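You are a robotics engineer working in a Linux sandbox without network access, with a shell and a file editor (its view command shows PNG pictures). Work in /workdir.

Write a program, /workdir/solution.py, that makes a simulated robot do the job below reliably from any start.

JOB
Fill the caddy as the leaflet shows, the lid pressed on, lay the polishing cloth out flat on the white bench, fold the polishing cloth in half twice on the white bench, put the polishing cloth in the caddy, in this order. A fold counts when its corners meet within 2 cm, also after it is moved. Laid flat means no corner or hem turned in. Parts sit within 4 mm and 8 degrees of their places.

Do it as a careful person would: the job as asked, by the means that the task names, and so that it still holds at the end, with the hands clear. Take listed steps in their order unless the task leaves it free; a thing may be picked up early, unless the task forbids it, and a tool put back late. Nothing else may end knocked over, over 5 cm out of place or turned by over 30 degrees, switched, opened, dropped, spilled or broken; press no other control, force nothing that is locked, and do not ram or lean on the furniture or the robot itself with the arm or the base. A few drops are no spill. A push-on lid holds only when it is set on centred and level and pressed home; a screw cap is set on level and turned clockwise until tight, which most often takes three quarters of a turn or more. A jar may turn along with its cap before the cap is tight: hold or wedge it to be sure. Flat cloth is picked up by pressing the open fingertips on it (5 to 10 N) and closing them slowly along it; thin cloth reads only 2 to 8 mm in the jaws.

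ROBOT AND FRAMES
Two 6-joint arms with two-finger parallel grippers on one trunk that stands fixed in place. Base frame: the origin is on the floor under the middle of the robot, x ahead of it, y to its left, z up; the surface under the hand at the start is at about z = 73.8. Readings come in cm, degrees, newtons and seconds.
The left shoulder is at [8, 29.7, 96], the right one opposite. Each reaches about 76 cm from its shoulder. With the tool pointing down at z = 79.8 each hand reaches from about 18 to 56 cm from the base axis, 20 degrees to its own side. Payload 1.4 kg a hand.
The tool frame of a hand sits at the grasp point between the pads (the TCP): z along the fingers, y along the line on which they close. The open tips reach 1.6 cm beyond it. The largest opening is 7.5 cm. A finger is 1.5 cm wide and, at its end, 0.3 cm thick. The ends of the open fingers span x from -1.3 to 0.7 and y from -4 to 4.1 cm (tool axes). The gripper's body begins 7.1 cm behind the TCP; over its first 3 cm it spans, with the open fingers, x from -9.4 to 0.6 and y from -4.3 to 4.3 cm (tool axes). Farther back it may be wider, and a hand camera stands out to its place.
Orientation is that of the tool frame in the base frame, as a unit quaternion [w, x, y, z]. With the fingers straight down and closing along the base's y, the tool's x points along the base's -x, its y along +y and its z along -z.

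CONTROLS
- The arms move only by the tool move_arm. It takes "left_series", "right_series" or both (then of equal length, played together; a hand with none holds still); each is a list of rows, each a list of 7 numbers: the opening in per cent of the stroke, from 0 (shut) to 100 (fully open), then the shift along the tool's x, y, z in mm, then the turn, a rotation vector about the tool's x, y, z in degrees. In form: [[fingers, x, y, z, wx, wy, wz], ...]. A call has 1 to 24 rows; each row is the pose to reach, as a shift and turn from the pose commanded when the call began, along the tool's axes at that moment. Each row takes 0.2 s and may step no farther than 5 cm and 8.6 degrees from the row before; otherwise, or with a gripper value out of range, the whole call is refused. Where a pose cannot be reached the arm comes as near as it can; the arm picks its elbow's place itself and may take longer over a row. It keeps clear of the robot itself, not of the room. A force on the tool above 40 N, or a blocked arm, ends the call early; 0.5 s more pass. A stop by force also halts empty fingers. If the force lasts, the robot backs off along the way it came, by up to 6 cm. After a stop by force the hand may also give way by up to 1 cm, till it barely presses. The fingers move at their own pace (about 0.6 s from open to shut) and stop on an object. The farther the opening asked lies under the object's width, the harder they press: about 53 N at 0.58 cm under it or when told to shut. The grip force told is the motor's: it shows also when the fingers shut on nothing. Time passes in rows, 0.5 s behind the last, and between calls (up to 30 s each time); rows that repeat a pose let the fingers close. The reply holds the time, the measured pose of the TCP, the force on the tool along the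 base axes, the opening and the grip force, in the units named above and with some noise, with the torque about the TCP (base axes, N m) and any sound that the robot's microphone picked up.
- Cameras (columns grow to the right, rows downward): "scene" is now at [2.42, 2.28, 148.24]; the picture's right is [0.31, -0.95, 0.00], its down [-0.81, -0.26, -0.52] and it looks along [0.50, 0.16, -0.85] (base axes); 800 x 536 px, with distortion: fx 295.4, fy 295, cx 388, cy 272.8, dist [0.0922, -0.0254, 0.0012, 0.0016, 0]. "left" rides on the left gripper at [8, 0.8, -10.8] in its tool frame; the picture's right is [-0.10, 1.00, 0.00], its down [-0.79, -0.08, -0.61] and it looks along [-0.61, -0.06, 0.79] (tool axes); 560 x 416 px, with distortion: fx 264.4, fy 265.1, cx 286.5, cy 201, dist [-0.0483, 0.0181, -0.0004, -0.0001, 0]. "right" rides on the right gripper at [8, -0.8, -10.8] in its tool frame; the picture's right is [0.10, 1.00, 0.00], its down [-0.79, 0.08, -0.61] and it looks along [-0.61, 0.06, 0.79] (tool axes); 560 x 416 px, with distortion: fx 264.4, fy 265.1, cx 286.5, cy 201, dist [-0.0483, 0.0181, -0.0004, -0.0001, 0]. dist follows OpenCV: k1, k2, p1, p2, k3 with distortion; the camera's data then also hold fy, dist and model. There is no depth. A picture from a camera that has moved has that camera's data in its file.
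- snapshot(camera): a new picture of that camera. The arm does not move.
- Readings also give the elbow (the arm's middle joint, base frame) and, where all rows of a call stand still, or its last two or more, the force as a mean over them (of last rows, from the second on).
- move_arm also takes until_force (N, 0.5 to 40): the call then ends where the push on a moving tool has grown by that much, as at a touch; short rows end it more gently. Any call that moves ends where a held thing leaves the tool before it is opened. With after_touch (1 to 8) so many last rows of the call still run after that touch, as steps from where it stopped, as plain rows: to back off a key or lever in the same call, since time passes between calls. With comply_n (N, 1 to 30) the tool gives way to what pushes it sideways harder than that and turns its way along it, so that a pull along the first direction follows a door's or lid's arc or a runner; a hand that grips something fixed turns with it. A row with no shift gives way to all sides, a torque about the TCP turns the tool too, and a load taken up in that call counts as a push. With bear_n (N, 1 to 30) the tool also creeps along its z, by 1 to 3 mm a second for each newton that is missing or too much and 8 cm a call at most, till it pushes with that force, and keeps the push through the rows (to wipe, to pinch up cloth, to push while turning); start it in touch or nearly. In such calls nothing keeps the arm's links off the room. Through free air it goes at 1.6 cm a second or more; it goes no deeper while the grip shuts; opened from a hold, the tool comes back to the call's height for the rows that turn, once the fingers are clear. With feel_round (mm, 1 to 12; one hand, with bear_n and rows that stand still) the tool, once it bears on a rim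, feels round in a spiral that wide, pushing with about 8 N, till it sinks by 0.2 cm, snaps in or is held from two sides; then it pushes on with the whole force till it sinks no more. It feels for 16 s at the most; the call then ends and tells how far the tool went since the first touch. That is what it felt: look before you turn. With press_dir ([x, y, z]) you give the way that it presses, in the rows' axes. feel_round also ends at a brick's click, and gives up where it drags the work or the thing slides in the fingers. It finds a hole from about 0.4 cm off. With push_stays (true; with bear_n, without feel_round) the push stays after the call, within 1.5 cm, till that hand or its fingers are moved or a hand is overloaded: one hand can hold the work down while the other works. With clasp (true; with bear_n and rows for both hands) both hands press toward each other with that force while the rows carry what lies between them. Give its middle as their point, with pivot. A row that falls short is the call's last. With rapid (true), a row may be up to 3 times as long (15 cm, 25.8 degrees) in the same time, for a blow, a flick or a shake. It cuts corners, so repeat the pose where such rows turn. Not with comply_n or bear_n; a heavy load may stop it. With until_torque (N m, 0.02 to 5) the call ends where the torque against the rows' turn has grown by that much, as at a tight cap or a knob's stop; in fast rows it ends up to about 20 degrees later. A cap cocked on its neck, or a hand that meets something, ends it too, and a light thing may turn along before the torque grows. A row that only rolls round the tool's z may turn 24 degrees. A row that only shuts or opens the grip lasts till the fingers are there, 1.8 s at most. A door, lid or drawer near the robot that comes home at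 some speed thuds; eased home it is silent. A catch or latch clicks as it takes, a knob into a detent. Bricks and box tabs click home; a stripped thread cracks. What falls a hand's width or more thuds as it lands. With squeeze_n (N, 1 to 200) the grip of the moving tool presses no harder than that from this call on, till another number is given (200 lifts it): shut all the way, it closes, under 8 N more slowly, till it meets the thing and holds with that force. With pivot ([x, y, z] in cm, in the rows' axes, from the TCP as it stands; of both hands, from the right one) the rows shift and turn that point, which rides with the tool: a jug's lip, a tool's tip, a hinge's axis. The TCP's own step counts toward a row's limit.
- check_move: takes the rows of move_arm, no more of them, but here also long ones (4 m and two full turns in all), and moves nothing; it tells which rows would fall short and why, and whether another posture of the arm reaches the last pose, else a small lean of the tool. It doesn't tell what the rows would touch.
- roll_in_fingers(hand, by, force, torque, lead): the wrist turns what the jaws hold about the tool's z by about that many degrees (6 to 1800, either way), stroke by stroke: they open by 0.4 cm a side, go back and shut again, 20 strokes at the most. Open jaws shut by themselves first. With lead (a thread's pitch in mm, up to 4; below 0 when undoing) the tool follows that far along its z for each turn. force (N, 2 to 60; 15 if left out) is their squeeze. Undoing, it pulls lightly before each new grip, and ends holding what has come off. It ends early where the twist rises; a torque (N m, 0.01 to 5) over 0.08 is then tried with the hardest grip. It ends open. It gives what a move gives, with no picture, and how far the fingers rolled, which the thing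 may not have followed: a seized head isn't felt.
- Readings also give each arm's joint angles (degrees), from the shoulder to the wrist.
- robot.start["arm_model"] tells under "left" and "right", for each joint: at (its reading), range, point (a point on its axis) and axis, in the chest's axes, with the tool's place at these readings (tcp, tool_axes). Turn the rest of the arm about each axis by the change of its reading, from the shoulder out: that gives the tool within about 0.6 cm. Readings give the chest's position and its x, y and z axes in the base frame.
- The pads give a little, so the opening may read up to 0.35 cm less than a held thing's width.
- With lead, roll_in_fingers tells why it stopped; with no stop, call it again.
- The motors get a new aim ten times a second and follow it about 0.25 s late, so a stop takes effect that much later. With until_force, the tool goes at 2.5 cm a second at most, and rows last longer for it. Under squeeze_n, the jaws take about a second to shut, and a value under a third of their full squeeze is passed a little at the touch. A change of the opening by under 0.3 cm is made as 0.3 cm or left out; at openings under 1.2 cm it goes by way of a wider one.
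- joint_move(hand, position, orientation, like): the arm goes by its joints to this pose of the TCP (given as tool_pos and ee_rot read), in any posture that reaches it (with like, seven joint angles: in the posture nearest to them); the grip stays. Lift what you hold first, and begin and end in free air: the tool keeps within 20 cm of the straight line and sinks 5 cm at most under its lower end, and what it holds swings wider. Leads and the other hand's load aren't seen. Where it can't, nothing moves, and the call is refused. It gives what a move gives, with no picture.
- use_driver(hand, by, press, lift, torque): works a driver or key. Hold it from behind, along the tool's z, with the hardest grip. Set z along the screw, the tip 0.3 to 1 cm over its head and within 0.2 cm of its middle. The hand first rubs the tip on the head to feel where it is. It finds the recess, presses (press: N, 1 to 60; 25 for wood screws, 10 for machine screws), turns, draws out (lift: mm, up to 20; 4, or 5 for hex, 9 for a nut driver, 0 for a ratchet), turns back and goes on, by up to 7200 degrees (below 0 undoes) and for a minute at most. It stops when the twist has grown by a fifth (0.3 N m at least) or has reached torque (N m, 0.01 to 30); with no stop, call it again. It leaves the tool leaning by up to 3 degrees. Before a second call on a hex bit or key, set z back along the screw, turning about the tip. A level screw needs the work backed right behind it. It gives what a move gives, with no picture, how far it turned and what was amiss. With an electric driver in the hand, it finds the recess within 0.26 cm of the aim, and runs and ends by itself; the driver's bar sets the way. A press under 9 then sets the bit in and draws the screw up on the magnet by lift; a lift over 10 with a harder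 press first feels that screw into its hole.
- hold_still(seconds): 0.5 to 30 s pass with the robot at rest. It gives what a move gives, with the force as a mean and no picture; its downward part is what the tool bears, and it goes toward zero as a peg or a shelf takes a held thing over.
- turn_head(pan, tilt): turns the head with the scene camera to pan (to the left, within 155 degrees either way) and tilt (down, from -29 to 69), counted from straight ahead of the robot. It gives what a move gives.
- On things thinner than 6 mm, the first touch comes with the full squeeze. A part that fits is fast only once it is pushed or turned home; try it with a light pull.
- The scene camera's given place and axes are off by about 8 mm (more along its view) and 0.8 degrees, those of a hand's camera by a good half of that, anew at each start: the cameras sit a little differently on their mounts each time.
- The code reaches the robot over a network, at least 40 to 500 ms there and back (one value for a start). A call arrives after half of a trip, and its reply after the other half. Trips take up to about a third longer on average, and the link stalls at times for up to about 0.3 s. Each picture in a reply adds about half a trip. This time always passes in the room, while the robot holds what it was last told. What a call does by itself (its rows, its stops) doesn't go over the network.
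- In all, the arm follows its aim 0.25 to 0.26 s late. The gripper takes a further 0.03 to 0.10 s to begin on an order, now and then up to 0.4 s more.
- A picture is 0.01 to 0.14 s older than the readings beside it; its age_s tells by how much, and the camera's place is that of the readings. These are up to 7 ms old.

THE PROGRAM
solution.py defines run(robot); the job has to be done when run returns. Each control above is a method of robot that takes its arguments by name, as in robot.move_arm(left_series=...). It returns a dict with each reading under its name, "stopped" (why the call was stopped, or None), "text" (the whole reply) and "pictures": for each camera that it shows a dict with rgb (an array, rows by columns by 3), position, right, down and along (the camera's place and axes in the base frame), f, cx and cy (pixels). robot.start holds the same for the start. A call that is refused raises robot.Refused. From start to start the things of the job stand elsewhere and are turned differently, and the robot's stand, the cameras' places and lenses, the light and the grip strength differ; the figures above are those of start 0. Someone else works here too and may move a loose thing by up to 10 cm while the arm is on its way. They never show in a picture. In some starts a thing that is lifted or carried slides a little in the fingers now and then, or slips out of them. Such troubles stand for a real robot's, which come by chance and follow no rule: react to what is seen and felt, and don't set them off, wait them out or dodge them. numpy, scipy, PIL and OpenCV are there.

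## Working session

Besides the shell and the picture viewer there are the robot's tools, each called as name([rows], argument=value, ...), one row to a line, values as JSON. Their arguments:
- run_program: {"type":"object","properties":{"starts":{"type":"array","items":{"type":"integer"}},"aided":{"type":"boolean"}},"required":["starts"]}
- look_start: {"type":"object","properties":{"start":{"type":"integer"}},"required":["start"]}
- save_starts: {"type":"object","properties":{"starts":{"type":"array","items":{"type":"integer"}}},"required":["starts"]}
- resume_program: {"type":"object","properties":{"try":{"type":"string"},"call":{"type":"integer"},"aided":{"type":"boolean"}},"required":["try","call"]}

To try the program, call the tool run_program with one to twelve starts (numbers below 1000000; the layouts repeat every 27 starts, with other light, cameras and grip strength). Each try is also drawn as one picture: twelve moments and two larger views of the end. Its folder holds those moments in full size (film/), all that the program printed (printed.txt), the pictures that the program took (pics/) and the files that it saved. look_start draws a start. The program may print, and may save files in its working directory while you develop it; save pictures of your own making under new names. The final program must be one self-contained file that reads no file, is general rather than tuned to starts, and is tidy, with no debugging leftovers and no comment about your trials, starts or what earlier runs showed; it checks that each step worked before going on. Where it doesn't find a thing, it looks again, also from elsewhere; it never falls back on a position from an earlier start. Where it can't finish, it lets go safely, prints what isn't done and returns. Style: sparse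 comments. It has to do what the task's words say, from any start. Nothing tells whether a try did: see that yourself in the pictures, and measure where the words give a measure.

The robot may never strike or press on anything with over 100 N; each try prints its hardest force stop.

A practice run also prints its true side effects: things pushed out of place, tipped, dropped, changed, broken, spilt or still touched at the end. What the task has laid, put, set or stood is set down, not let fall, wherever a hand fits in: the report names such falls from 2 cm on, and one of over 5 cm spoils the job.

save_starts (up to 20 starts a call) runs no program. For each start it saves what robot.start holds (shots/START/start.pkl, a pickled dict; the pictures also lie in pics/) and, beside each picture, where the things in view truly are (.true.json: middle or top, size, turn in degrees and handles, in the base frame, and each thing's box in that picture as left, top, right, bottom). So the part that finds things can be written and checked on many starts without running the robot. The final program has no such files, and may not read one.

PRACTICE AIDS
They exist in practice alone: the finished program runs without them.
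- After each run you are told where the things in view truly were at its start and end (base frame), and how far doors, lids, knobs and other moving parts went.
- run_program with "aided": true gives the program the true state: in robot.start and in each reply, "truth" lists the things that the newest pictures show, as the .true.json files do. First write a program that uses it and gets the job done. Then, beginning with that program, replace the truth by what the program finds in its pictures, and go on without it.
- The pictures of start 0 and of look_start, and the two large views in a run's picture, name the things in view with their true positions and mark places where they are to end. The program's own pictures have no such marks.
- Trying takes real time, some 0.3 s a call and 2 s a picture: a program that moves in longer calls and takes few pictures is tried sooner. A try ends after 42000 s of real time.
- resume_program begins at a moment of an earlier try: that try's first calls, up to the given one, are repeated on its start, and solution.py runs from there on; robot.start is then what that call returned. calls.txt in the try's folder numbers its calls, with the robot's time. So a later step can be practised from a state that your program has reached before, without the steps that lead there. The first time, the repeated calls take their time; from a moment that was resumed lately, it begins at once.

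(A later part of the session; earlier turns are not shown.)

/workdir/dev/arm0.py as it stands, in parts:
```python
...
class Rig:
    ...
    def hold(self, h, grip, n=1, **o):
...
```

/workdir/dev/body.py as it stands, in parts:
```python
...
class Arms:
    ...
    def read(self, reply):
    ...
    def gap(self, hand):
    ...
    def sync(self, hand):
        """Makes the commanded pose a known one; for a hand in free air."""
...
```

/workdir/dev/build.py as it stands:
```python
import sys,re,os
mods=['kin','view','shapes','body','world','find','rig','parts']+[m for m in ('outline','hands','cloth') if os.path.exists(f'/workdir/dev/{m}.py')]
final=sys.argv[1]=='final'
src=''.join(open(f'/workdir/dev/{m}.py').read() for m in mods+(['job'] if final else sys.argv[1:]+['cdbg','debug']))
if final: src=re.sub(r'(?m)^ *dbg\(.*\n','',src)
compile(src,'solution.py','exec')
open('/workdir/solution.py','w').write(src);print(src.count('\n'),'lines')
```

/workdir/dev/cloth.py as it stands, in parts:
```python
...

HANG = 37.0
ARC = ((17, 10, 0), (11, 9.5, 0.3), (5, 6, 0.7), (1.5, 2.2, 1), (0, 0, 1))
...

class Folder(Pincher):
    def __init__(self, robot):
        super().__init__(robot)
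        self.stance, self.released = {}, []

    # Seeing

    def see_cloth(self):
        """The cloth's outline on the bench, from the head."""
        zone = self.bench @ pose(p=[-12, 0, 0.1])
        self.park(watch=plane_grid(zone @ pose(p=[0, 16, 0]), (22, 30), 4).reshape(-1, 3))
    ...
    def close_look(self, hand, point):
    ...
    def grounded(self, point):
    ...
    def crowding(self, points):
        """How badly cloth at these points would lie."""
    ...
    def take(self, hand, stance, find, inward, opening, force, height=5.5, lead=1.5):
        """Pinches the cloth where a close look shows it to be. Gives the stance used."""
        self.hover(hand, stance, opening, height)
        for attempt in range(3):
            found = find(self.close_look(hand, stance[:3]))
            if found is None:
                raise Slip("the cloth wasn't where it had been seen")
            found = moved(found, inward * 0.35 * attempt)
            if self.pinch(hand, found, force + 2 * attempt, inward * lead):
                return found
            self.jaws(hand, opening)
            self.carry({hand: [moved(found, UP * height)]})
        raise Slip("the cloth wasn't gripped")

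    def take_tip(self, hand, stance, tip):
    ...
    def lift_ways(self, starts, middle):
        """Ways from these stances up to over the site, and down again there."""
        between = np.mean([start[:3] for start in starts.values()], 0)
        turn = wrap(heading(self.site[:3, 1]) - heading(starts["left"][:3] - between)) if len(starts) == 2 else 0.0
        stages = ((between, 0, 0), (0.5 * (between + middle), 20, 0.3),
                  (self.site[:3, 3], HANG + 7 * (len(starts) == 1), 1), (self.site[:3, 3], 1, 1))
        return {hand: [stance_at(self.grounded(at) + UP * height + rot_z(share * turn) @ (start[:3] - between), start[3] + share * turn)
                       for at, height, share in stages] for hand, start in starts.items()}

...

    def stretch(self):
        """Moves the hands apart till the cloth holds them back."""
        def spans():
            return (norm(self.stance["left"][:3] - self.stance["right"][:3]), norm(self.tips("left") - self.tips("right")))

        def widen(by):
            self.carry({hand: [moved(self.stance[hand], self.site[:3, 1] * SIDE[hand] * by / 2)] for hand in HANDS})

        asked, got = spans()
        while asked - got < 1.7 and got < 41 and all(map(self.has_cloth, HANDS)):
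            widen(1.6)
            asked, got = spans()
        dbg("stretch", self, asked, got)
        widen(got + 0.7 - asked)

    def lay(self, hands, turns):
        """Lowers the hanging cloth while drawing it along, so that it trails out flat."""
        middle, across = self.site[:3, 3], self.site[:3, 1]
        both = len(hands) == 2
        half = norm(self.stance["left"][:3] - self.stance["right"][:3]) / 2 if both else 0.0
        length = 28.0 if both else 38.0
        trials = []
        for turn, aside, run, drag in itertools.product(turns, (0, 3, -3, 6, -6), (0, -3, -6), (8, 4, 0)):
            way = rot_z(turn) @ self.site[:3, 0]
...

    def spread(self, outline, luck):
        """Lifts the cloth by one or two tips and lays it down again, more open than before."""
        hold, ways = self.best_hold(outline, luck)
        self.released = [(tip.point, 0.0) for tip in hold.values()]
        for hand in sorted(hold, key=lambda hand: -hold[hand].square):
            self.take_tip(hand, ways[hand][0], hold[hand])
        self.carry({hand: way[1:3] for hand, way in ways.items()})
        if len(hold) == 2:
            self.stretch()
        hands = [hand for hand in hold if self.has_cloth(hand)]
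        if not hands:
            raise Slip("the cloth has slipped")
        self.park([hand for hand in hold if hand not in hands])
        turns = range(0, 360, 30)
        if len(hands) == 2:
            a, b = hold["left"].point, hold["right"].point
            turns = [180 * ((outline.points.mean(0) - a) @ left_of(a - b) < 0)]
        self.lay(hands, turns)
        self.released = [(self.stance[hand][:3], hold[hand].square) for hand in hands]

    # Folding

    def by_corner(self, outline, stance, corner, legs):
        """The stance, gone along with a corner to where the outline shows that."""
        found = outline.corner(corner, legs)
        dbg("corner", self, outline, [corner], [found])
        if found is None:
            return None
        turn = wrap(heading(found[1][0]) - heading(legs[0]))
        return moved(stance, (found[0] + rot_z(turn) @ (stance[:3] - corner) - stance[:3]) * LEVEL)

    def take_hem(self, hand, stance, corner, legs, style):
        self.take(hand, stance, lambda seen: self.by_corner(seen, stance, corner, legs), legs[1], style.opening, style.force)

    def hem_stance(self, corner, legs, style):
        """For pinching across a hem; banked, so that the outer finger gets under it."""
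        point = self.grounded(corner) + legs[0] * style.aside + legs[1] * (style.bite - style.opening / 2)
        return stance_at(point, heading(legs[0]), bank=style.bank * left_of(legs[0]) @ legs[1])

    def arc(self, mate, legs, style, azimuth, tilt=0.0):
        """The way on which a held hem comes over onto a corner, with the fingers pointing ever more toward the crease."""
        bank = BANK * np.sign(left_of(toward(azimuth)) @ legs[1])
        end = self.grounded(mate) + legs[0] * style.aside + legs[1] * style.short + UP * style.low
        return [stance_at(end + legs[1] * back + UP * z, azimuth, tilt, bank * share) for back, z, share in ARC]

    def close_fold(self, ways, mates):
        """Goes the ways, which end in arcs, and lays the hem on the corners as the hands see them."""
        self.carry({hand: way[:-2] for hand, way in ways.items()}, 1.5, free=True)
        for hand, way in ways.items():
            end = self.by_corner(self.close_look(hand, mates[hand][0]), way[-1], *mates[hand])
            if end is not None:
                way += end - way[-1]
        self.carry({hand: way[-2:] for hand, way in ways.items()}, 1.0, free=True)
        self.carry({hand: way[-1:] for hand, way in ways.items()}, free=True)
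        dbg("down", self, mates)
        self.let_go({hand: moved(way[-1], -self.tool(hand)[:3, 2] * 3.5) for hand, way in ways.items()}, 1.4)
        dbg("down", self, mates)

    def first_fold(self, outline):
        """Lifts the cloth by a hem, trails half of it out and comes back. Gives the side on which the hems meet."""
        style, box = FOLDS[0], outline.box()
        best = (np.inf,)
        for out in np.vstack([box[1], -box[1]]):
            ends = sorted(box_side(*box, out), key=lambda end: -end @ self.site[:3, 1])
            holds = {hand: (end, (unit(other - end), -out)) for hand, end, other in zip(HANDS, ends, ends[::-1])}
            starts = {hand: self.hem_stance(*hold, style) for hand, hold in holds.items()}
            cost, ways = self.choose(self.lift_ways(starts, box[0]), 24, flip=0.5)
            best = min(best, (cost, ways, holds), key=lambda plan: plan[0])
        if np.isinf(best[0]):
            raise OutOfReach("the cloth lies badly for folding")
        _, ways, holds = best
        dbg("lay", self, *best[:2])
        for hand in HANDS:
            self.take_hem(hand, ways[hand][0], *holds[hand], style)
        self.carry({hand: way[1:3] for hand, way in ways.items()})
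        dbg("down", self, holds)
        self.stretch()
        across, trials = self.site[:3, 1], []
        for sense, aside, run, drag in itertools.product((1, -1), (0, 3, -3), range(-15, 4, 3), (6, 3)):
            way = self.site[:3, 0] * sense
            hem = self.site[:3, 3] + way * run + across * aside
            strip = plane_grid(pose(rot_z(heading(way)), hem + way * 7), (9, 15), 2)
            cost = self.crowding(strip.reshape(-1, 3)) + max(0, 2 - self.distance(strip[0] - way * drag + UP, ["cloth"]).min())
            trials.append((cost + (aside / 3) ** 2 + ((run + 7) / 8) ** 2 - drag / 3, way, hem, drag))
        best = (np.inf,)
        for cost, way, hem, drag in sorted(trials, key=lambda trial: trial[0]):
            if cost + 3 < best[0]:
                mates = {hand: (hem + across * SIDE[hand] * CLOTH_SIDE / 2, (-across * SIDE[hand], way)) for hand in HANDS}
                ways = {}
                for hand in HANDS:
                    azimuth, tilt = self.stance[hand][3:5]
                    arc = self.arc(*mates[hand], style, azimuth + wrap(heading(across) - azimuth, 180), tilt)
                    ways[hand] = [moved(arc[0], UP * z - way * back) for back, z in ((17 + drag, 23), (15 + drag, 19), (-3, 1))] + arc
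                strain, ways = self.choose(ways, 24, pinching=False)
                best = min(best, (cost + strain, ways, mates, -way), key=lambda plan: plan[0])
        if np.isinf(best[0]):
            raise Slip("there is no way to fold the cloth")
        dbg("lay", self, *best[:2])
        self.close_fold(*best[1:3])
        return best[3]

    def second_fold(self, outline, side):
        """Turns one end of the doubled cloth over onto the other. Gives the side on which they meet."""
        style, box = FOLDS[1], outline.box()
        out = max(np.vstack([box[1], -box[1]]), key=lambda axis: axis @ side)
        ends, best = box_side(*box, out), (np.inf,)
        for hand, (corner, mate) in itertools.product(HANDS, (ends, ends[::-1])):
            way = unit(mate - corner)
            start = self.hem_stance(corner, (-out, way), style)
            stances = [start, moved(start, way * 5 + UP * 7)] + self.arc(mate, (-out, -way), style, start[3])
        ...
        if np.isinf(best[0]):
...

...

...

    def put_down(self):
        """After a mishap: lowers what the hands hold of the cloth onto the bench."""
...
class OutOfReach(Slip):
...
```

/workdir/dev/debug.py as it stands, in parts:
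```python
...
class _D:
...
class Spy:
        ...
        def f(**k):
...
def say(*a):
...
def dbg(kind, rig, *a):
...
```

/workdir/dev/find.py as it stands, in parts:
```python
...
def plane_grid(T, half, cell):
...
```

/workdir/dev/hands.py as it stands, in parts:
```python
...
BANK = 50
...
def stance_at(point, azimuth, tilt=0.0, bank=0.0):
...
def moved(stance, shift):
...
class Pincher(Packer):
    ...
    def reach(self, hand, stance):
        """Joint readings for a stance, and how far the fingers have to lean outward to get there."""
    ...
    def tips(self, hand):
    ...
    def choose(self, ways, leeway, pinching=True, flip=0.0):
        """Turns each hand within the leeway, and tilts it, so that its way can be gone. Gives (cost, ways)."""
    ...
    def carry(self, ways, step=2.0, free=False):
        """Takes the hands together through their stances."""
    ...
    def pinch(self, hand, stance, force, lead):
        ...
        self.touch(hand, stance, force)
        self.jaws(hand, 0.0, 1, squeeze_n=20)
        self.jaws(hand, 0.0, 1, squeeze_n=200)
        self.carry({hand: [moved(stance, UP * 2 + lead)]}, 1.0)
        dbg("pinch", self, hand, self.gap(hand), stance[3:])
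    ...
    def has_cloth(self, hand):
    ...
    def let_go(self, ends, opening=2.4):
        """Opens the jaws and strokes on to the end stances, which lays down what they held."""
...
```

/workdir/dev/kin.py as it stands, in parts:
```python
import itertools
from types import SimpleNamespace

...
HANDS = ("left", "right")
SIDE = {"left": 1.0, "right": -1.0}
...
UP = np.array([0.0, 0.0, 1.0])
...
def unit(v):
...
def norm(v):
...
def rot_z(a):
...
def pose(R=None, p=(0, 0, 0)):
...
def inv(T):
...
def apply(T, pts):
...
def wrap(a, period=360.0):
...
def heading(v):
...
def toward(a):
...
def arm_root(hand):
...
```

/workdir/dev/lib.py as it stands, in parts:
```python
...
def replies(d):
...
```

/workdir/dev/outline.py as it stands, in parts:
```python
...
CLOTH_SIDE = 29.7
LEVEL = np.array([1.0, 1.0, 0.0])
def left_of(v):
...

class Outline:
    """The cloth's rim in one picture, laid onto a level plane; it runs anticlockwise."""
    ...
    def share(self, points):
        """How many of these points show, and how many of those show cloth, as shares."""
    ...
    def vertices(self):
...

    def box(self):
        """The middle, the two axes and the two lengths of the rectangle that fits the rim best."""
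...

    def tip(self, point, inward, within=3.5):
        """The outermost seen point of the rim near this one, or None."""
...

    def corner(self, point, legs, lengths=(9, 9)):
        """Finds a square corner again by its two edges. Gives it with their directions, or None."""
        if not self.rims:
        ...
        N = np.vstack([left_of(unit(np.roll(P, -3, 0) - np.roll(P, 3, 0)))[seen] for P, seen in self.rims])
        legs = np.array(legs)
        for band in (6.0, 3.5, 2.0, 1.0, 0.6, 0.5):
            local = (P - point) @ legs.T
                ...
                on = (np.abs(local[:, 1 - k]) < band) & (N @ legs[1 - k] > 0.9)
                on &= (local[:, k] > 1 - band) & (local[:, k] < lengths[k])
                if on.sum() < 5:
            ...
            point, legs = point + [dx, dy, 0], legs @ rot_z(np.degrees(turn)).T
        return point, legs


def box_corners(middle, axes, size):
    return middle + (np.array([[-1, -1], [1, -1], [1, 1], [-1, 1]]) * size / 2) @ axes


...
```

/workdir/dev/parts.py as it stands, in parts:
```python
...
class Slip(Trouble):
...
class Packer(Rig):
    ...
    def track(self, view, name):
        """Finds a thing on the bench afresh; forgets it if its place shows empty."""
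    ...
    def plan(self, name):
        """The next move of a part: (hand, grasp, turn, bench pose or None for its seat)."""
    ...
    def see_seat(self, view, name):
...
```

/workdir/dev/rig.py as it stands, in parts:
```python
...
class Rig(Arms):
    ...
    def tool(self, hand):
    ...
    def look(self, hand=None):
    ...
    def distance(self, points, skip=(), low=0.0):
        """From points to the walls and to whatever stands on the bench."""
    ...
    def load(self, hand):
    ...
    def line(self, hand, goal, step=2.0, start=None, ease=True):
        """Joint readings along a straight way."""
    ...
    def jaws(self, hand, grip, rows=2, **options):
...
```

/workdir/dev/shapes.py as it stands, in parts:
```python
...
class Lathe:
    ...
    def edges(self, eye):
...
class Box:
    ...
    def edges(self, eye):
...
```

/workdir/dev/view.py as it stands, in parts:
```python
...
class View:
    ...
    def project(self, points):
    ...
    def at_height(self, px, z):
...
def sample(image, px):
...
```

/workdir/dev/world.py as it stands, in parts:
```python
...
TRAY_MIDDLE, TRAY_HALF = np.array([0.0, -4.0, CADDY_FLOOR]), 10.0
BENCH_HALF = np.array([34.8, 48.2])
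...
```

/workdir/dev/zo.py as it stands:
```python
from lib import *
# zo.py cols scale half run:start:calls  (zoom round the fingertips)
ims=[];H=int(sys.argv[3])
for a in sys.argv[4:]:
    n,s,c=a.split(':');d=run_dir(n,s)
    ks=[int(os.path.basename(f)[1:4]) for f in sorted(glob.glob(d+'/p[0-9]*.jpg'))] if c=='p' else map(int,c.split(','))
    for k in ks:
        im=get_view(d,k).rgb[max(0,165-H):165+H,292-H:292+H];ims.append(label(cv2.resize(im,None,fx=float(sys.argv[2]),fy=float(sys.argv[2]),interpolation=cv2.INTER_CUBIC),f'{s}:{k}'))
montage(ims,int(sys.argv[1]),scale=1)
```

```bash
cd /workdir/dev; python - <<'E'
s=open('outline.py').read()
old=s[s.index("    def box(self):"):s.index("    def tip(self")]
new='''    def quad(self):
        """The corners, anticlockwise, of the four straight sides that fit the rim best."""
        P, normals, offsets = self.points, [], []
        way = unit(np.roll(P, -8, 0) - np.roll(P, 8, 0))
        yaw = np.degrees(np.angle(np.exp(4j * np.arctan2(way[:, 1], way[:, 0])).sum())) / 4
        for along in map(toward, yaw + np.arange(0, 360, 90)):
            x, y = (P[way @ along >= min(0.8, np.sort(way @ along)[-3])] @ axis for axis in (along, left_of(along)))
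            slope, offset = 0.0, np.median(y)
            for scale in (1.0, 0.5, 0.3):
                slope, offset = np.polyfit(x, y, 1, w=1 / np.hypot(scale, y - slope * x - offset))
            normals.append((left_of(along) - slope * along)[:2])
            offsets.append(offset)
        return np.array([np.r_[np.linalg.pinv([normals[k - 1], normals[k]]) @ [offsets[k - 1], offsets[k]], P[0, 2]] for k in range(4)])

    def hems(self):
        """Each side's two corners, anticlockwise."""
        quad = self.quad()
        return [(Corner(a, unit(b - a), left_of(unit(b - a))), Corner(b, unit(a - b), left_of(unit(b - a))))
                for a, b in zip(quad, np.roll(quad, -1, 0))]

    def hem(self, side):
        return min(self.hems(), key=lambda ends: ends[0].inward @ side)

    def flaw(self, sides):
        """Over 1 if this isn't the flat cloth, halved once toward each of the sides."""
        hems = self.hems()
        wrong = [norm(a.point - b.point) - CLOTH_SIDE / (1 + any(abs(a.along @ side) > 0.7 for side in sides)) for a, b in hems]
        lack = spatial.distance.cdist([a.point for a, _ in hems], self.points).min(1).max()
        stray = np.abs(np.min([(self.points - a.point) @ a.inward for a, _ in hems], 0)).max()
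        dbg("flaw", self, wrong, lack, stray)
        return max(np.abs(wrong).max() / 1.3, lack / 1.4, stray / 1.3)

'''
s=s.replace(old,new)
s=s[:s.index("\n\ndef box_corners")]
s=s.replace('''    def corner(self, point, legs, lengths=(9, 9)):
        """Finds a square corner again by its two edges. Gives it with their directions, or None."""''','''    def corner(self, near):
        """Finds a square corner again by its two edges, or gives None."""''')
s=s.replace("        legs = np.array(legs)\n","        point, legs = near.point, np.array([near.along, near.inward])\n").replace("< lengths[k])","< 9)").replace("        return point, legs\n","        return Corner(point, *legs)\n")
s=s.replace('''class Outline:''','''class Corner:
    """A square corner, with the ways along one of its hems and inward from that hem."""

    def __init__(self, point, along, inward):
        self.point, self.along, self.inward = point, along, inward

    def at(self, along, inward, up=0.0):
        return self.point + self.along * along + self.inward * inward + UP * up

    def turned(self):
        return Corner(self.point, self.inward, self.along)


class Outline:''')
open('outline.py','w').write(s)

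c=open('cloth.py').read()
head=c[:c.index("    def lay(self")]
spread=c[c.index("    def spread(self"):c.index("    # Folding")]
tail=c[c.index("    def put_down"):]
lay='''    def plan_trail(self, turns, runs, half, leeway, ending):
        """The best way to lower the hanging cloth while drawing it along, so that it trails out flat.

        Gives the ways, which go on as the ending says, and the corner that will lie behind each hand."""
        hands = [hand for hand in HANDS if self.has_cloth(hand)]
        across, trials = self.site[:3, 1], []
        drop = HANG[len(hands)] - 9
        for turn, aside, run, drag in itertools.product(turns, (0, 3, -3, 6, -6), runs, (10, 6, 2)):
            way = rot_z(turn) @ self.site[:3, 0]
            middle = self.site[:3, 3] + way * run + across * aside
            strip = plane_grid(pose(rot_z(heading(way)), middle), half, 1)
            cost = self.crowding(strip.reshape(-1, 3)) + max(0, 2 - self.distance(strip[0] - way * drag + UP, ["cloth"]).min())
            cost += (aside / 4) ** 2 + (3 * run / np.ptp(runs)) ** 2 - 2 * abs(way @ across) - drag / 2
            trials.append((cost, way, middle - way * half[0], drag))
        best = (np.inf,)
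        for cost, way, hem, drag in sorted(trials, key=lambda trial: trial[0]):
            if cost + 3 < best[0]:
                ways, corners = {}, {}
                for hand in hands:
                    out = across * SIDE[hand] * (len(hands) - 1)
                    corners[hand] = Corner(hem + out * half[1], -out, way)
                    azimuth, tilt = self.stance[hand][3:5]
                    azimuth += wrap(heading(way) + 90 - azimuth, 180)
                    ways[hand] = [stance_at(corners[hand].at(1, x - drag, drop + z), azimuth, tilt) for x, z in ((0, 4), (9, -0.5))]
                    ways[hand] += ending(corners[hand], azimuth)
                strain, ways = self.choose(ways, leeway, pinching=False)
                best = min(best, (cost + strain, ways, corners), key=lambda plan: plan[0])
        if np.isinf(best[0]):
            raise Slip("there is no way to lay the cloth")
        dbg("lay", self, *best[:2])
        return best[1:]

    def settle(self, ways):
        """Goes to the start of the ways and lets the hanging cloth swing out."""
        self.carry({hand: way[:1] for hand, way in ways.items()}, 1.2, free=True)
        self.read(self.robot.hold_still(seconds=2.5))

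    def lay(self, hands, turns):
        def ending(corner, azimuth):
            return [stance_at(corner.at(1, length - back, z), azimuth) for back, z in ((6, 4.5), (2.5, 1.5), (0, 0.8), (-5, 0.6))]

        length = HANG[len(hands)] - 9
        width = norm(self.stance["left"][:3] - self.stance["right"][:3]) + 2 if len(hands) == 2 else 12.0
        ways, _ = self.plan_trail(turns, (0, -3, -6), (length / 2 + 1, width / 2), 80, ending)
        self.settle(ways)
        self.carry({hand: way[1:-1] for hand, way in ways.items()})
        self.let_go({hand: way[-1] for hand, way in ways.items()})

'''
fold='''    # Folding

    def by_corner(self, outline, stance, corner):
        """The stance, gone along with a corner to where the outline shows that."""
        found = outline.corner(corner)
        dbg("corner", self, outline, corner, found)
        if found is None:
            return None
        offset = stance[:3] - corner.point
        return moved(stance, (found.at(offset @ corner.along, offset @ corner.inward) - stance[:3]) * LEVEL)

    def hem_stance(self, corner, grip):
        """For pinching across a hem; banked, so that the outer finger gets under it."""
        point = self.grounded(corner.at(grip.aside, grip.bite - grip.opening / 2))
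        return stance_at(point, heading(corner.along), bank=grip.bank * left_of(corner.along) @ corner.inward)

    def take_hem(self, hand, stance, corner, grip):
        return self.take(hand, stance, lambda seen: self.by_corner(seen, stance, corner), corner.inward, grip.opening, grip.force)

    def take_layers(self, hand, way, corner, grip):
        """Lifts a hem of the folded cloth and sees that no layer stays behind."""
        start = self.take_hem(hand, way[0], corner, grip)
        self.carry({hand: way[1:2]}, 1.5, free=True)
        dbg("down", self, {hand: corner})
        stayed = self.close_look(hand, corner.point).share(np.array([corner.at(a, b) for a in (1.5, 3, 4.5) for b in (0, 1, 2)]))
        dbg("stayed", self, stayed)
        if stayed[1] > 0.6:
            self.carry({hand: [moved(start, UP + corner.inward)]}, 1.5)
            self.let_go({hand: moved(start, UP - corner.inward * 3)})
            raise Slip("a layer of the cloth stayed behind")

    def onto(self, corner, grip, azimuth, course):
        """The way on which a held hem comes down onto a corner, with the fingers pointing ever more toward the cloth."""
        bank = BANK * np.sign(left_of(toward(azimuth)) @ corner.inward)
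        return [stance_at(corner.at(grip.aside, grip.short + back, grip.low + z), azimuth, bank=bank * share) for back, z, share in course]

    def slip_off(self, ways):
        """Ends the ways exactly, and draws the fingers off the hem."""
        self.carry({hand: way[-1:] for hand, way in ways.items()}, free=True)
        dbg("down", self, None)
        self.let_go({hand: moved(way[-1], -self.tool(hand)[:3, 2] * 3.5) for hand, way in ways.items()}, 1.4)
        dbg("down", self, None)

    def close_fold(self, ways, mates):
        """Lays the held hem on the corners that it is to meet, as the hands see them."""
        self.carry({hand: way[1:-2] for hand, way in ways.items()}, 1.5, free=True)
        for hand, way in ways.items():
            end = self.by_corner(self.close_look(hand, mates[hand].point), way[-1], mates[hand])
            if end is not None:
                way += end - way[-1]
        self.carry({hand: way[-2:] for hand, way in ways.items()}, 1.0, free=True)
        dbg("mates", self, mates)
        self.slip_off(ways)

    def first_fold(self, outline):
        """Lifts the cloth by a hem, trails half of it out and comes back. Gives the side on which the hems meet."""
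        def ending(corner, azimuth):
            return self.onto(corner, SINGLE, azimuth, ((21, 11, 0),) + ARC)

        best = (np.inf,)
        for ends in outline.hems():
            corners = dict(zip(HANDS, sorted(ends, key=lambda end: -end.point @ self.site[:3, 1])))
            starts = {hand: self.hem_stance(corners[hand], SINGLE) for hand in HANDS}
            cost, ways = self.choose(self.lift_ways(starts, outline.points.mean(0)), 24, flip=0.5)
            best = min(best, (cost, ways, corners), key=lambda plan: plan[0])
        if np.isinf(best[0]):
            raise OutOfReach("the cloth lies badly for folding")
        _, ways, corners = best
        dbg("lay", self, *best[:2])
        for hand in HANDS:
            self.take_hem(hand, ways[hand][0], corners[hand], SINGLE)
        self.carry({hand: way[1:3] for hand, way in ways.items()})
        self.stretch()
        if not all(map(self.has_cloth, HANDS)):
            raise Slip("the cloth has slipped")
        ways, mates = self.plan_trail((0, 180), range(-9, 12, 3), (8, CLOTH_SIDE / 2), 24, ending)
        self.settle(ways)
        self.close_fold(ways, mates)
        return -mates["left"].inward

    def second_fold(self, outline, side):
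        """Turns one end of the doubled cloth over onto the other. Gives the side on which they meet."""
        ends, best = [end.turned() for end in outline.hem(side)], (np.inf,)
        for hand, (corner, mate) in itertools.product(HANDS, (ends, ends[::-1])):
            start = self.hem_stance(corner, DOUBLE)
            way = [start, moved(start, corner.inward * 8 + UP * 8)] + self.onto(mate, DOUBLE, start[3], ARC)
            cost, ways = self.choose({hand: way}, 16, flip=0.5)
            cost += (max(0, norm((mate.point - arm_root("right")) * LEVEL) - 50) / 8) ** 2
            best = min(best, (cost, ways, hand, corner, mate), key=lambda plan: plan[0])
        if np.isinf(best[0]):
            raise OutOfReach("the cloth lies badly for folding")
        dbg("lay", self, *best[:2])
        _, ways, hand, corner, mate = best
        self.take_layers(hand, ways[hand], corner, DOUBLE)
        self.close_fold(ways, {hand: mate})
        return corner.inward

    def stow(self, outline, sides):
        """Carries the folded cloth by its loose hems and trails it over the rim into the tray."""
        def path(corner, sense):
            caddy, start = self.world.place("caddy"), self.hem_stance(corner, FOURFOLD)
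            turn = wrap(heading(caddy[:3, 0] * sense) - heading(corner.inward))
            along, inward = np.array([corner.along, corner.inward]) @ rot_z(turn).T
            place = Corner(apply(caddy, TRAY_MIDDLE) - (along + inward) * CLOTH_SIDE / 4, along, inward)
            lift = [moved(start, corner.inward * ahead + UP * z) for ahead, z in ((0, 0), (6, 7), (8, 22))]
            return lift + self.onto(place, FOURFOLD, start[3] + turn, OVER_RIM)

        best = (np.inf,)
        for hand, (side, other), sense in itertools.product(HANDS, (sides, sides[::-1]), (1, -1)):
            corner = max(outline.hem(side), key=lambda end: end.point @ other)
            cost, ways = self.choose({hand: path(corner, sense)}, 16, flip=0.5)
            best = min(best, (cost, ways, hand, corner, sense), key=lambda plan: plan[0])
        if np.isinf(best[0]):
            raise OutOfReach("the folded cloth can't be brought to the caddy")
        dbg("lay", self, *best[:2])
        _, ways, hand, corner, sense = best
        way = ways[hand]
        self.take_layers(hand, way, corner, FOURFOLD)
        self.carry({hand: way[2:4]}, 1.5, free=True)
        view = self.look(hand)
        if not self.see_seat(view, None) and not self.track(view, "caddy"):
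            self.track(self.look(), "caddy")
        dbg("down", self, {hand: corner})
        way[:, :3] = np.array(path(corner, sense))[:, :3]
        self.carry({hand: way[3:]}, 1.2, free=True)
        self.slip_off(ways)

    def fold(self, outline, sides):
        return sides + [self.second_fold(outline, sides[0]) if sides else self.first_fold(outline)]

'''
c=head+lay+spread+fold+tail
old=c[c.index("HANG = 37.0"):c.index("\n\nclass Folder")]
c=c.replace(old,'''HANG = {1: 46.0, 2: 37.0}
HemGrip = namedtuple("HemGrip", "aside bite opening bank force short low")
SINGLE = HemGrip(aside=1.0, bite=1.6, opening=3.0, bank=4, force=5, short=0.5, low=0.9)
DOUBLE = HemGrip(aside=4.0, bite=2.8, opening=4.0, bank=10, force=8, short=1.6, low=1.3)
FOURFOLD = HemGrip(aside=6.0, bite=3.6, opening=5.0, bank=12, force=8, short=1.5, low=1.3)
ARC = ((17, 10, 0), (11, 9.5, 0.3), (5, 6, 0.7), (1.5, 2.2, 1), (0, 0, 1))
OVER_RIM = ((24, 20, 0), (22, 15, 0), (12, 10.5, 0.3), (5, 5.5, 0.7), (1.5, 2.2, 1), (0, 0, 1))
''')
c=c.replace("HANG + 7 * (len(starts) == 1)","HANG[len(starts)]")
open('cloth.py','w').write(c)
k=open('kin.py').read().replace("from types import SimpleNamespace","from collections import namedtuple");open('kin.py','w').write(k)
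E
cat > cdbg.py <<'E'


def _DL(rig, p):
    a = apply(inv(rig.bench), p); return np.round(np.stack([a[..., 0] + BENCH_HALF[0], BENCH_HALF[1] - a[..., 1], a[..., 2]], -1), 1)
def _corners(rig):
    c = _D.truth.get('polishing cloth')
    if not c or 'own_corners' not in c: return None
    return np.array(c['own_corners']) + apply(rig.world.place('caddy'), UP * 1.5) - _D.truth['caddy']['centre']
def _meet(P):
    if P is None: return ''
    D = spatial.distance.cdist(P, P)
    return 'MEET %s all %.1f' % (np.round(min([D[0, 1], D[2, 3]], [D[0, 3], D[1, 2]], key=max), 1), D.max())
def dbg_flaw(o, *m): o.measures = m
def dbg_cloth(rig, o, sides):
    v = _D.view; S = 6
    d, l = np.meshgrid(np.arange(47, -3, -1 / S), np.arange(-1, 64, 1 / S), indexing='ij')
    im = sample(v.rgb, v.project(apply(rig.bench, np.stack([d - BENCH_HALF[0], BENCH_HALF[1] - l, 0 * d], -1))))
    def px(p): a = _DL(rig, v.at_height(v.project(p), rig.world.level)); return np.array([int((a[1] + 1) * S), int((47 - a[0]) * S)])
    for t in o.vertices(): cv2.putText(im, '%.0f' % (100 * t.square), tuple(px(t.point - t.inward * 2) + [-8, 4]), 0, 0.45, (255, 0, 0), 1)
    P = _corners(rig); f = o.flaw(sides)
    for k, p in enumerate(P if P is not None else []):
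        cv2.circle(im, tuple(px(p)), 2, (0, 0, 255), -1); cv2.putText(im, str(k), tuple(px(p) + [3, -3]), 0, 0.4, (0, 0, 255), 1)
    dbg('image', rig, 'top', im)
    say('CLOTH', len(sides), 'area %.2f' % (o.area / CLOTH_SIDE ** 2), 'flaw', float(f), *[np.round(m, 1) for m in o.measures if f < 3], *(('open', _D.truth['polishing cloth']['lies_open'], np.round(P[:, 2] - rig.world.level, 1) if f < 3 else '', _meet(P) if sides else '') if P is not None else ()))
    if f < 1.5 or not getattr(_D, 'once', 0): _D.once = 1; dbg('stage', rig, 's%d' % _D.calls); _D.notes.pop()
    _D.notes.append('%s%.0f' % ('aFG'[len(sides)], 100 * o.area / CLOTH_SIDE ** 2))
    _D.n = getattr(_D, 'n', 0) + 1
    if _D.n > globals().get('MAXN', 99) or (globals().get('STRICT') and sides and f > 1): raise KeyError('enough')
def dbg_close(rig, v, o): o.view = v
def dbg_corner(rig, o, c, f):
    im = sample(o.view.rgb, o.view.project(plane_grid(o.plane, o.half, o.CELL)))
    def px(p): return tuple(np.round((apply(inv(o.plane), p)[:2] + o.half) / o.CELL).astype(int)[::-1].tolist())
    cv2.circle(im, px(c.point), 2, (255, 0, 0), -1)
    for leg in (f.along, f.inward) if f else []: cv2.line(im, px(f.point), px(f.point + 6 * leg), (0, 0, 255), 1)
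    P = _corners(rig); b = ''; A = np.array([c.along, c.inward, UP])
    if P is not None and f:
        low = P[P[:, 2] < rig.world.level + 2.5]; b = (f.point - low[np.argmin(norm((low - f.point) * LEVEL))]) if len(low) else np.zeros(3)
        _D.bias = {**getattr(_D, 'bias', {}), o.view.hand: b * LEVEL * (norm(b * LEVEL) < 2)}; b = np.round(A @ b, 1)
    say('  corner', f and np.round(A @ (f.point - c.point), 1)[:2], 'seen-true', b)
    cv2.imwrite('k%03d.jpg' % _D.calls, im[::-1, ::-1, ::-1])
def dbg_hold(rig, value, cost, hold): say('  hold', float(value), float(cost), *['%s %s %.2f' % (h[0], _DL(rig, t.point)[:2], t.square) for h, t in hold.items()])
def _ways(rig, ways): return ['%s %s>%s roll %.0f>%.0f tilt %d bank %d lean %s' % (h[0], *[_DL(rig, s[:3])[:2].round().astype(int) for s in w[[0, -1]]], *[s[3] - heading(s[:3] - arm_root(h)) for s in w[[0, -1]]], w[0, 4], w[-1, 5], rig.reach(h, w[-1])[1]) for h, w in (ways or {}).items()]
def dbg_lay(rig, cost, ways): say('  lay', float(cost), *_ways(rig, ways))
def dbg_peek(rig, hands): pass
def dbg_mates(rig, mates): _D.mates = mates
def dbg_down(rig, mates):
    _D.mates = mates = mates or _D.mates
    for h, m in mates.items() if globals().get('DOWN') else []:
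        v = rig.look(h); cv2.imwrite('p%03d.jpg' % _D.calls, v.rgb[:, :, ::-1]); P = _corners(rig); t = rig.tips(h); A = np.array([m.along, m.inward, UP])
        if P is None: continue
        near = [k for k in range(4) if norm((P[k] - t) * LEVEL) < 11 and P[k, 2] > t[2] - 14]
        say('  DOWN', h[0], 'z %.1f' % (t[2] - rig.world.level), rig.gap(h), *['%d%s' % (k, np.round(A @ (P[k] + getattr(_D, 'bias', {}).get(h, 0) - rig.grounded(t)), 1)) for k in near], _meet(P) if len(near) > 1 else '')
E
cd ..; python dev/build.py state c1
```

```text
2533 lines
```

resume_program(try="031_start7", call=333, aided=true)

```text
start 7: the program ran to its end; ended at 735 s after 96 calls; force stops 0; side effects: none; picture: runs/039_start7/film.png
truly, at the start (base frame, cm): caddy middle [53.3, -23.3, 76.4], turned -96.0 degrees; beeswax tin middle [61.7, 17.6, 77.1], turned 18.0 degrees; round wax brush middle [64.2, 10.0, 80.4], turned 146.0 degrees; small oil flask middle [54.2, 3.0, 79.1], turned -13.0 degrees; cork block middle [45.8, 9.5, 77.3], turned -10.0 degrees; tin lid middle [53.8, 25.2, 75.5], turned -84.0 degrees; polishing cloth middle [39.6, 37.1, 77.3], its own corners [[42.9, 33.4, 75.0], [48.8, 41.9, 75.8], [41.4, 41.6, 79.3], [27.8, 36.1, 75.1]], 20% lying open; white bench top [61.0, 10.1, 75.0], turned -82.0 degrees; caddy top [49.3, -22.9, 75.5], turned -96.0 degrees; brush stand middle [56.0, -3.8, 76.1], turned -82.0 degrees
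truly, at the end (base frame, cm): caddy middle [53.3, -23.3, 76.4], turned -96.0 degrees; beeswax tin middle [64.7, -17.2, 77.7], turned -47.0 degrees; round wax brush middle [64.2, -22.4, 81.0], turned 71.0 degrees; small oil flask middle [63.9, -26.9, 79.7], turned 11.0 degrees; cork block middle [63.2, -32.2, 77.9], turned -96.0 degrees; tin lid middle [64.7, -17.2, 79.6], turned -148.0 degrees; polishing cloth middle [40.4, 33.9, 75.7], its own corners [[27.7, 41.7, 75.6], [40.9, 16.2, 75.9], [32.2, 27.5, 75.3], [35.9, 47.8, 75.4]], 48% lying open; white bench top [61.0, 10.1, 75.0], turned -82.0 degrees; caddy top [49.3, -22.9, 75.5], turned -96.0 degrees; brush stand middle [56.0, -3.8, 76.1], turned -82.0 degrees
KeyError: 'enough'
a96 a99 F50 real 270s
```

```bash
cd /workdir; dev/lg 39 7 0 999 'follow\|route\| obs \|touch\|STAGE\| inf \|^ ' 190 | head -60; python dev/sh.py 4 0.66 '39:7:p,c'
```

```text
3 570s CLOTH 0 area 0.96 flaw 1.07 [-0.5 0.1 -0.8 -1.4] 0.90 0.60 open 0.97 [0.1 0.1 0.1 1.5] 
3 570s hold 1.86 1.94 l [41.3 30.7] 0.65 r [31.6 57.9] 0.30
13 590s pinch left 0.18 [-60.61 24. 0. ]
21 604s pinch right 0.21 [59.39 35. 0. ]
23 610s stretch 28.47 26.74
24 610s lay -4.51 l [ 3 14]>[43 28] roll -111>-83 tilt 12 bank 0 lean 14 r [-6 40]>[34 54] roll 5>46 tilt 35 bank 0 lean 10
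34 640s CLOTH 0 area 0.99 flaw 0.64 [ 0.1 -0.2 -0.6 -0.2] 0.90 0.60 open 1.00 [0.1 0.1 0.4 1. ] 
34 640s lay 0.54 l [13 19]>[26 22] roll -113>-108 tilt 0 bank 0 lean 0 r [ 4 45]>[17 48] roll 20>33 tilt 12 bank 0 lean 0
37 649s corner [ 0.4 -0.1] seen-true [ 0.3 -0.8 -1. ]
43 658s ! {'stopped': 'stopped in row 3 (left hand): the held thing left the tool; the commanded pose is now the measure
44 659s pinch left 0.00 [-100.17 0. 0. ]
47 661s corner [ 0.3 -0.6] seen-true [ 0.3 -0.9 -0.5]
53 669s pinch left 0.18 [-100.17 0. 0. ]
55 672s corner [ 1.6 -0.9] seen-true [ 0.2 -0.5 -0.6]
62 681s ! {'stopped': 'stopped in row 3 (right hand): the held thing left the tool; the commanded pose is now the measur
63 682s pinch right 0.00 [79.83 12. 0. ]
66 684s corner [ 1.8 -1.1] seen-true [ 0.3 -0.3 -0.1]
73 693s pinch right 0.18 [79.83 12. 0. ]
75 699s stretch 29.13 26.81
76 700s lay -3.11 l [10 16]>[19 20] roll -109>-100 tilt -12 bank 50 lean 0 r [ 0 42]>[10 46] roll 25>37 tilt 24 bank -40 lean 0
81 717s corner [-1.1 0.8] seen-true [-0.4 -0.8 -0.9]
82 717s corner [ 1.3 -0.2] seen-true [-0.4 -0.7 -1.1]
85 720s DOWN l z 0.7 0.18 0[-1.5 -1.7 0.8] 3[-1.7 -0.4 1.7] MEET [1.6 1. ] all 29.3
86 720s DOWN r z 1.2 0.18 1[-1.6 -0.2 1. ] 2[-0.6 -0.2 0.9] MEET [1.6 1. ] all 29.3
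90 725s DOWN l z 12.0 1.38 0[-1.3 -3.1 0.8] 3[ 0.1 -0.8 11.3] MEET [10.8 1.9] all 28.9
91 725s DOWN r z 9.9 1.38 1[3.8 1.3 0.9] 2[ 4.5 -0.5 0.7] MEET [10.8 1.9] all 28.9
96 735s CLOTH 1 area 0.50 flaw 2.39 [-0.8 0.2 1.4 -0.6] 3.30 2.70 open 0.48 [0.7 1. 0.4 0.5] MEET [10.2 14.3] all 32.0
96 735s Traceback (most recent call last):
KeyError: 'enough'
```

View /workdir/v/a.png

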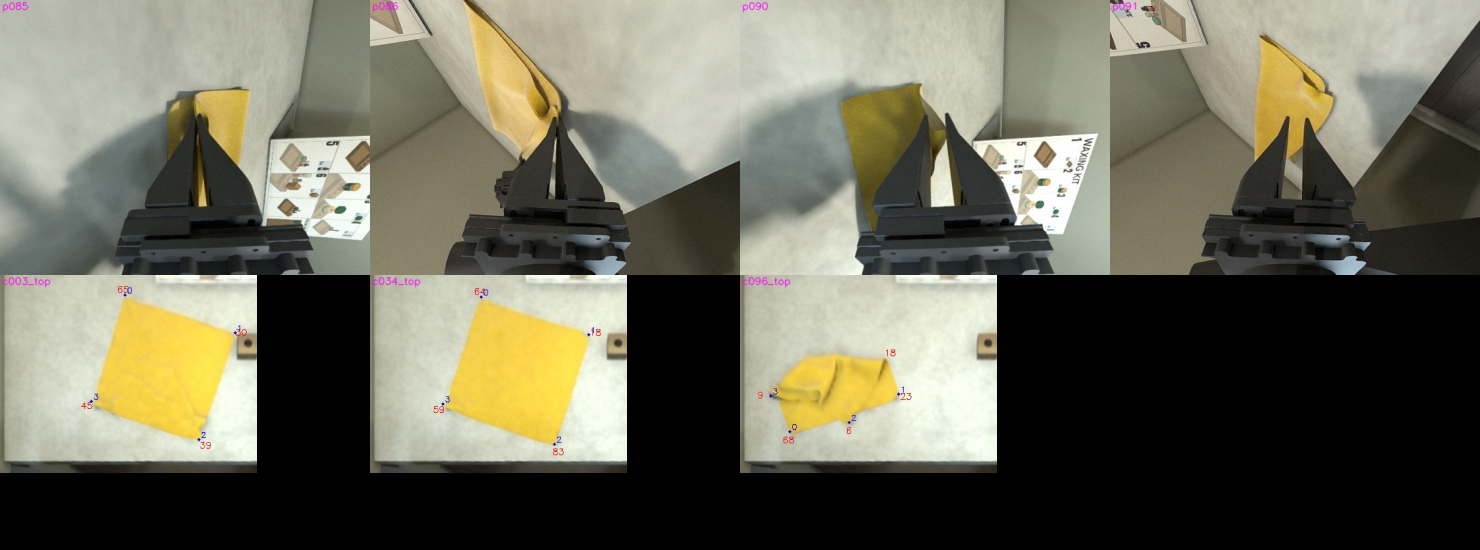

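```bash
cd /workdir; python dev/zo.py 3 3.5 70 39:7:81,85,90; dev/lg 39 7 47 54 zzz 150;  dev/lg 39 7 83 92 zzz 150
```

```text
47 661s obs left stand 0.96 err [-0.46 0.52 0.56]
47 661s corner [ 0.3 -0.6] seen-true [ 0.3 -0.9 -0.5]
48 663s follow l n5 [-0.33 -0.68 0.38 0.14 0.11 -0.15] 
48 663s touch left [-0.11 -0.13 0.2 ]
49 664s follow l n3 [-0.09 0.13 -0.42 0.24 0.02 -0.07] 
50 665s touch left [ 0.02 -0.1 -0.05]
53 669s follow l n3 [-0.11 0.05 -0.42 0.39 0.6 0.1 ] 
53 669s pinch left 0.18 [-100.17 0. 0. ]
53 669s route right 0 0.30 [2.6 1.16]
54 672s follow r n13 [-0.1 0.85 -1.23 1.44 -0.15 -0.43] 
83 719s follow l n9 [ 0.2 1.56 0.15 -1.2 -1.5 0.33] r n9 [-0.32 -0.45 -0.4 -0.68 0.82 -0.38] 
84 720s follow l n1 [-0.16 -1.24 -0.62 2.91 -1.03 -0.12] r n1 [ 0.08 -0.11 -0.22 -0.73 0.32 -0.26] 
85 720s DOWN l z 0.7 0.18 0[-1.5 -1.7 0.8] 3[-1.7 -0.4 1.7] MEET [1.6 1. ] all 29.3
86 720s DOWN r z 1.2 0.18 1[-1.6 -0.2 1. ] 2[-0.6 -0.2 0.9] MEET [1.6 1. ] all 29.3
88 723s follow l n6 [ 0.89 0.31 -0.03 -2.1 3.61 0.37] r n6 [-0.33 0.16 1.06 3.16 -1.88 0.09] 
89 725s follow l n6 [ 0.47 -0.74 0.02 -0.38 3.55 -0.11] r n6 [-0.19 0.36 1.32 2.92 -1.74 -0.26] 
90 725s DOWN l z 12.0 1.38 0[-1.3 -3.1 0.8] 3[ 0.1 -0.8 11.3] MEET [10.8 1.9] all 28.9
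91 725s DOWN r z 9.9 1.38 1[3.8 1.3 0.9] 2[ 4.5 -0.5 0.7] MEET [10.8 1.9] all 28.9
91 725s route left 0 0.80 [2.6 2.6]
92 730s follow l n19 [-12.86 -1.12 -1.54 0.15 14.04 -8.5 ] 
```

View /workdir/v/a.png

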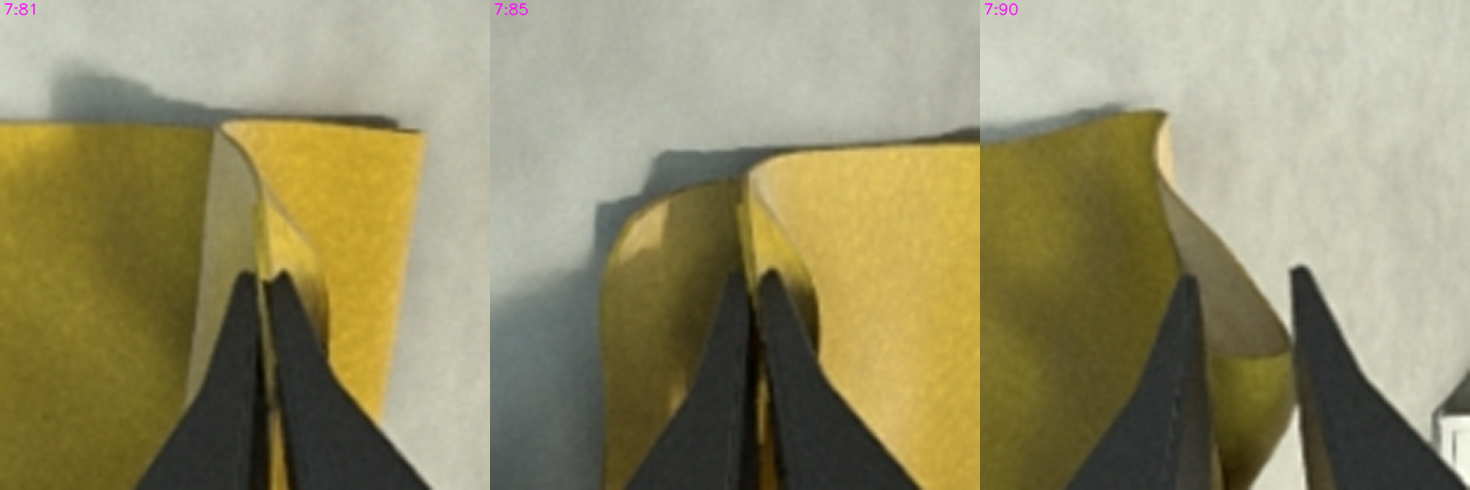

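```bash
cd /workdir; dev/lg 39 7 92 96 'obs' 230 | head; python - <<'E'
import pickle
R=pickle.load(open('/workdir/runs/039_start7/replies.pkl','rb'))
for k in list(range(49,54))+list(range(83,96)):
    n,a,r=R[k]
    if 'left_finger_gap' in r: print(k,n,r['left_finger_gap'],r['left_finger_force'],r['left_wrist_force'],r['right_finger_gap'],r['right_finger_force'],r.get('stopped'))
E
```

```text
92 730s follow l n19 [-12.86 -1.12 -1.54 0.15 14.04 -8.5 ] 
93 731s route right 0 0.80 [2.6 2.6]
94 734s follow r n13 [-0.35 -0.19 0.65 3.02 -2.45 0. ] 
96 735s CLOTH 1 area 0.50 flaw 2.39 [-0.8 0.2 1.4 -0.6] 3.30 2.70 open 0.48 [0.7 1. 0.4 0.5] MEET [10.2 14.3] all 32.0
96 735s Traceback (most recent call last):
49 move_arm 2.99 0.1 [-0.3, -1.3, 6.3] 2.42 0.0 None
50 move_arm 2.99 0.3 [-0.9, -0.5, 7.6] 2.42 0.1 None
51 move_arm 0.83 19.7 [0.1, 1.3, 11.0] 2.42 0.0 None
52 move_arm 0.83 19.2 [0.8, -1.5, 9.5] 2.42 0.1 None
53 move_arm 0.18 56.8 [-1.2, 0.8, -3.0] 2.42 0.0 None
83 move_arm 0.18 56.6 [1.0, -5.8, 6.0] 0.18 57.1 None
84 move_arm 0.18 57.0 [-3.0, -2.1, -6.7] 0.18 56.7 None
87 move_arm 1.38 0.3 [-1.5, 0.0, -3.9] 1.35 0.2 None
88 move_arm 1.38 0.1 [2.3, 1.4, -6.2] 1.38 0.0 None
89 move_arm 1.38 0.0 [1.2, 0.7, -4.6] 1.38 0.0 None
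92 move_arm 1.38 0.1 [-0.2, 1.3, 2.1] 1.38 0.1 None
93 joint_move 1.38 0.0 [-0.7, -0.3, -0.6] 1.38 0.1 None
94 move_arm 1.38 0.1 [-0.4, 0.9, -0.5] 1.38 0.1 None
95 joint_move 1.38 0.1 [0.4, 0.5, 0.0] 1.38 0.1 None
```

```bash
cd /workdir; cat > dev/gs.py <<'E'
import pickle,glob,sys
for n in sys.argv[1:]:
  for d in sorted(glob.glob(f'/workdir/runs/{int(n):03d}_*')):
    try: R=pickle.load(open(d+'/replies.pkl','rb'))
    except Exception: continue
    out=[]
    for k,(m,a,r) in enumerate(R):
        if a.get('squeeze_n',200)<100:
            h='left' if 'left_series' in a else 'right'
            out.append('%s%.1f:'%(h[0],R[k-1][2].get(h+'_finger_gap',0))+'/'.join('%.2f'%x[2].get(h+'_finger_gap',-1) for x in R[k:k+3])+'(%d)'%R[k+1][2].get(h+'_finger_force',-1))
    print(d[-11:],*out)
E
python dev/gs.py 28 29 30 31 32 34 35 36 37 38 39
```

```text
/028_start7 l4.5:0.94/0.21/0.21(56) r4.5:0.18/0.16/0.16(57) l4.5:0.26/0.23/0.23(57) l4.5:0.26/0.21/0.21(56) r4.5:0.23/0.21/0.21(56) l4.5:0.26/0.26/0.26(26) r4.5:0.21/0.21/0.21(31) r4.5:0.31/0.29/0.29(57) l4.5:0.18/0.18/0.18(23) l4.5:0.26/0.21/0.21(56) r4.5:0.26/0.26/0.26(57) l4.5:0.26/0.23/0.21(57) r4.5:0.23/0.21/0.21(56) r4.5:0.34/0.34/0.34(21) l4.5:1.27/0.65/0.26(16) l4.5:0.91/0.36/0.34(57) r4.5:0.44/0.36/0.36(57)
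/029_start7
/030_start7 r4.0:0.18/0.18/0.18(31) l4.0:0.26/0.26/0.26(18) r4.0:0.21/0.18/0.18(57) l4.0:0.18/0.18/0.18(56) l4.0:0.13/0.13/0.13(17) r4.0:0.18/0.18/0.18(56)
/031_start7 r4.0:0.18/0.18/0.18(56) l4.1:0.26/0.26/0.26(25) l4.0:0.18/0.16/0.16(57) r4.0:0.18/0.16/0.16(57) l3.6:0.21/0.18/0.18(57) r4.0:0.36/0.31/0.31(57) l4.0:0.00/0.00/0.00(17) l4.0:0.00/0.00/0.00(43) l4.0:0.26/0.21/0.21(57)
/032_start7 l3.6:0.75/0.75/0.70(19) r3.6:0.21/0.21/0.18(57)
/034_start7 l3.0:0.18/0.16/0.16(56) r3.0:0.70/0.70/0.16(17) r4.0:0.21/0.21/0.21(33) l4.0:0.26/0.21/0.21(57)
/035_start7 l3.0:0.18/0.18/0.18(24) r3.0:0.34/0.34/0.18(38) l4.0:0.23/0.21/0.21(57)
/036_start7 l4.0:0.81/0.21/0.21(57) l4.0:0.78/0.78/0.21(16)
/037_start7 l3.0:0.16/0.16/0.13(24) r3.0:0.39/0.16/0.16(56)
/038_start7 l3.0:0.16/0.16/0.13(24) r3.0:0.00/0.00/0.00(2) r3.0:0.70/0.70/0.18(16)
/039_start7 l4.0:0.18/0.18/0.18(29) r4.0:0.26/0.21/0.21(56) l3.0:0.00/0.00/0.00(25) l3.0:0.83/0.83/0.18(19) r3.0:0.00/0.00/0.00(3) r3.0:0.18/0.18/0.18(56)
```

```bash
cd /workdir/dev; python - <<'E'
s=open('hands.py').read()
s=s.replace('''        self.jaws(hand, 0.0, 1, squeeze_n=20)
        self.jaws(hand, 0.0, 1, squeeze_n=200)
''','''        self.jaws(hand, 0.0, 2, squeeze_n=20)
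''')
open('hands.py','w').write(s)
c=open('cloth.py').read()
c=c.replace("bite=1.6, opening=3.0, bank=4, force=5, short=0.5","bite=2.3, opening=3.8, bank=3, force=5, short=1.2")
c=c.replace('''            self.carry({hand: [moved(found, UP * height)]})
''','''            self.carry({hand: [moved(found, UP * height)]})
            self.sync(hand)
''')
c=c.replace('''                way += end - way[-1]
''','''                way += end - way[-1]
        if len(ways) == 2:
            between = ways["left"][-1, :3] - ways["right"][-1, :3]
            for hand in HANDS:
                ways[hand][:, :3] += SIDE[hand] * (unit(between) * self.span() - between) / 2
''')
c=c.replace("(8, CLOTH_SIDE / 2), 24, ending)","(8, self.span() / 2 + 0.6), 24, ending)")
c=c.replace('''        width = norm(self.stance["left"][:3] - self.stance["right"][:3]) + 2 if len(hands) == 2 else 12.0''','''        width = self.span() + 2 if len(hands) == 2 else 12.0''')
c=c.replace('''            return (norm(self.stance["left"][:3] - self.stance["right"][:3]), norm(self.tips("left") - self.tips("right")))''','''            return self.span(), norm(self.tips("left") - self.tips("right"))''')
c=c.replace('''    def stretch(self):''','''    def span(self):
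        return norm(self.stance["left"][:3] - self.stance["right"][:3])

    def stretch(self):''')
open('cloth.py','w').write(c)
E
cd ..; python dev/mkstate.py 31:7:s35 20:6:flat 39:7:s34; python dev/build.py state c1
```

```text
2540 lines
```

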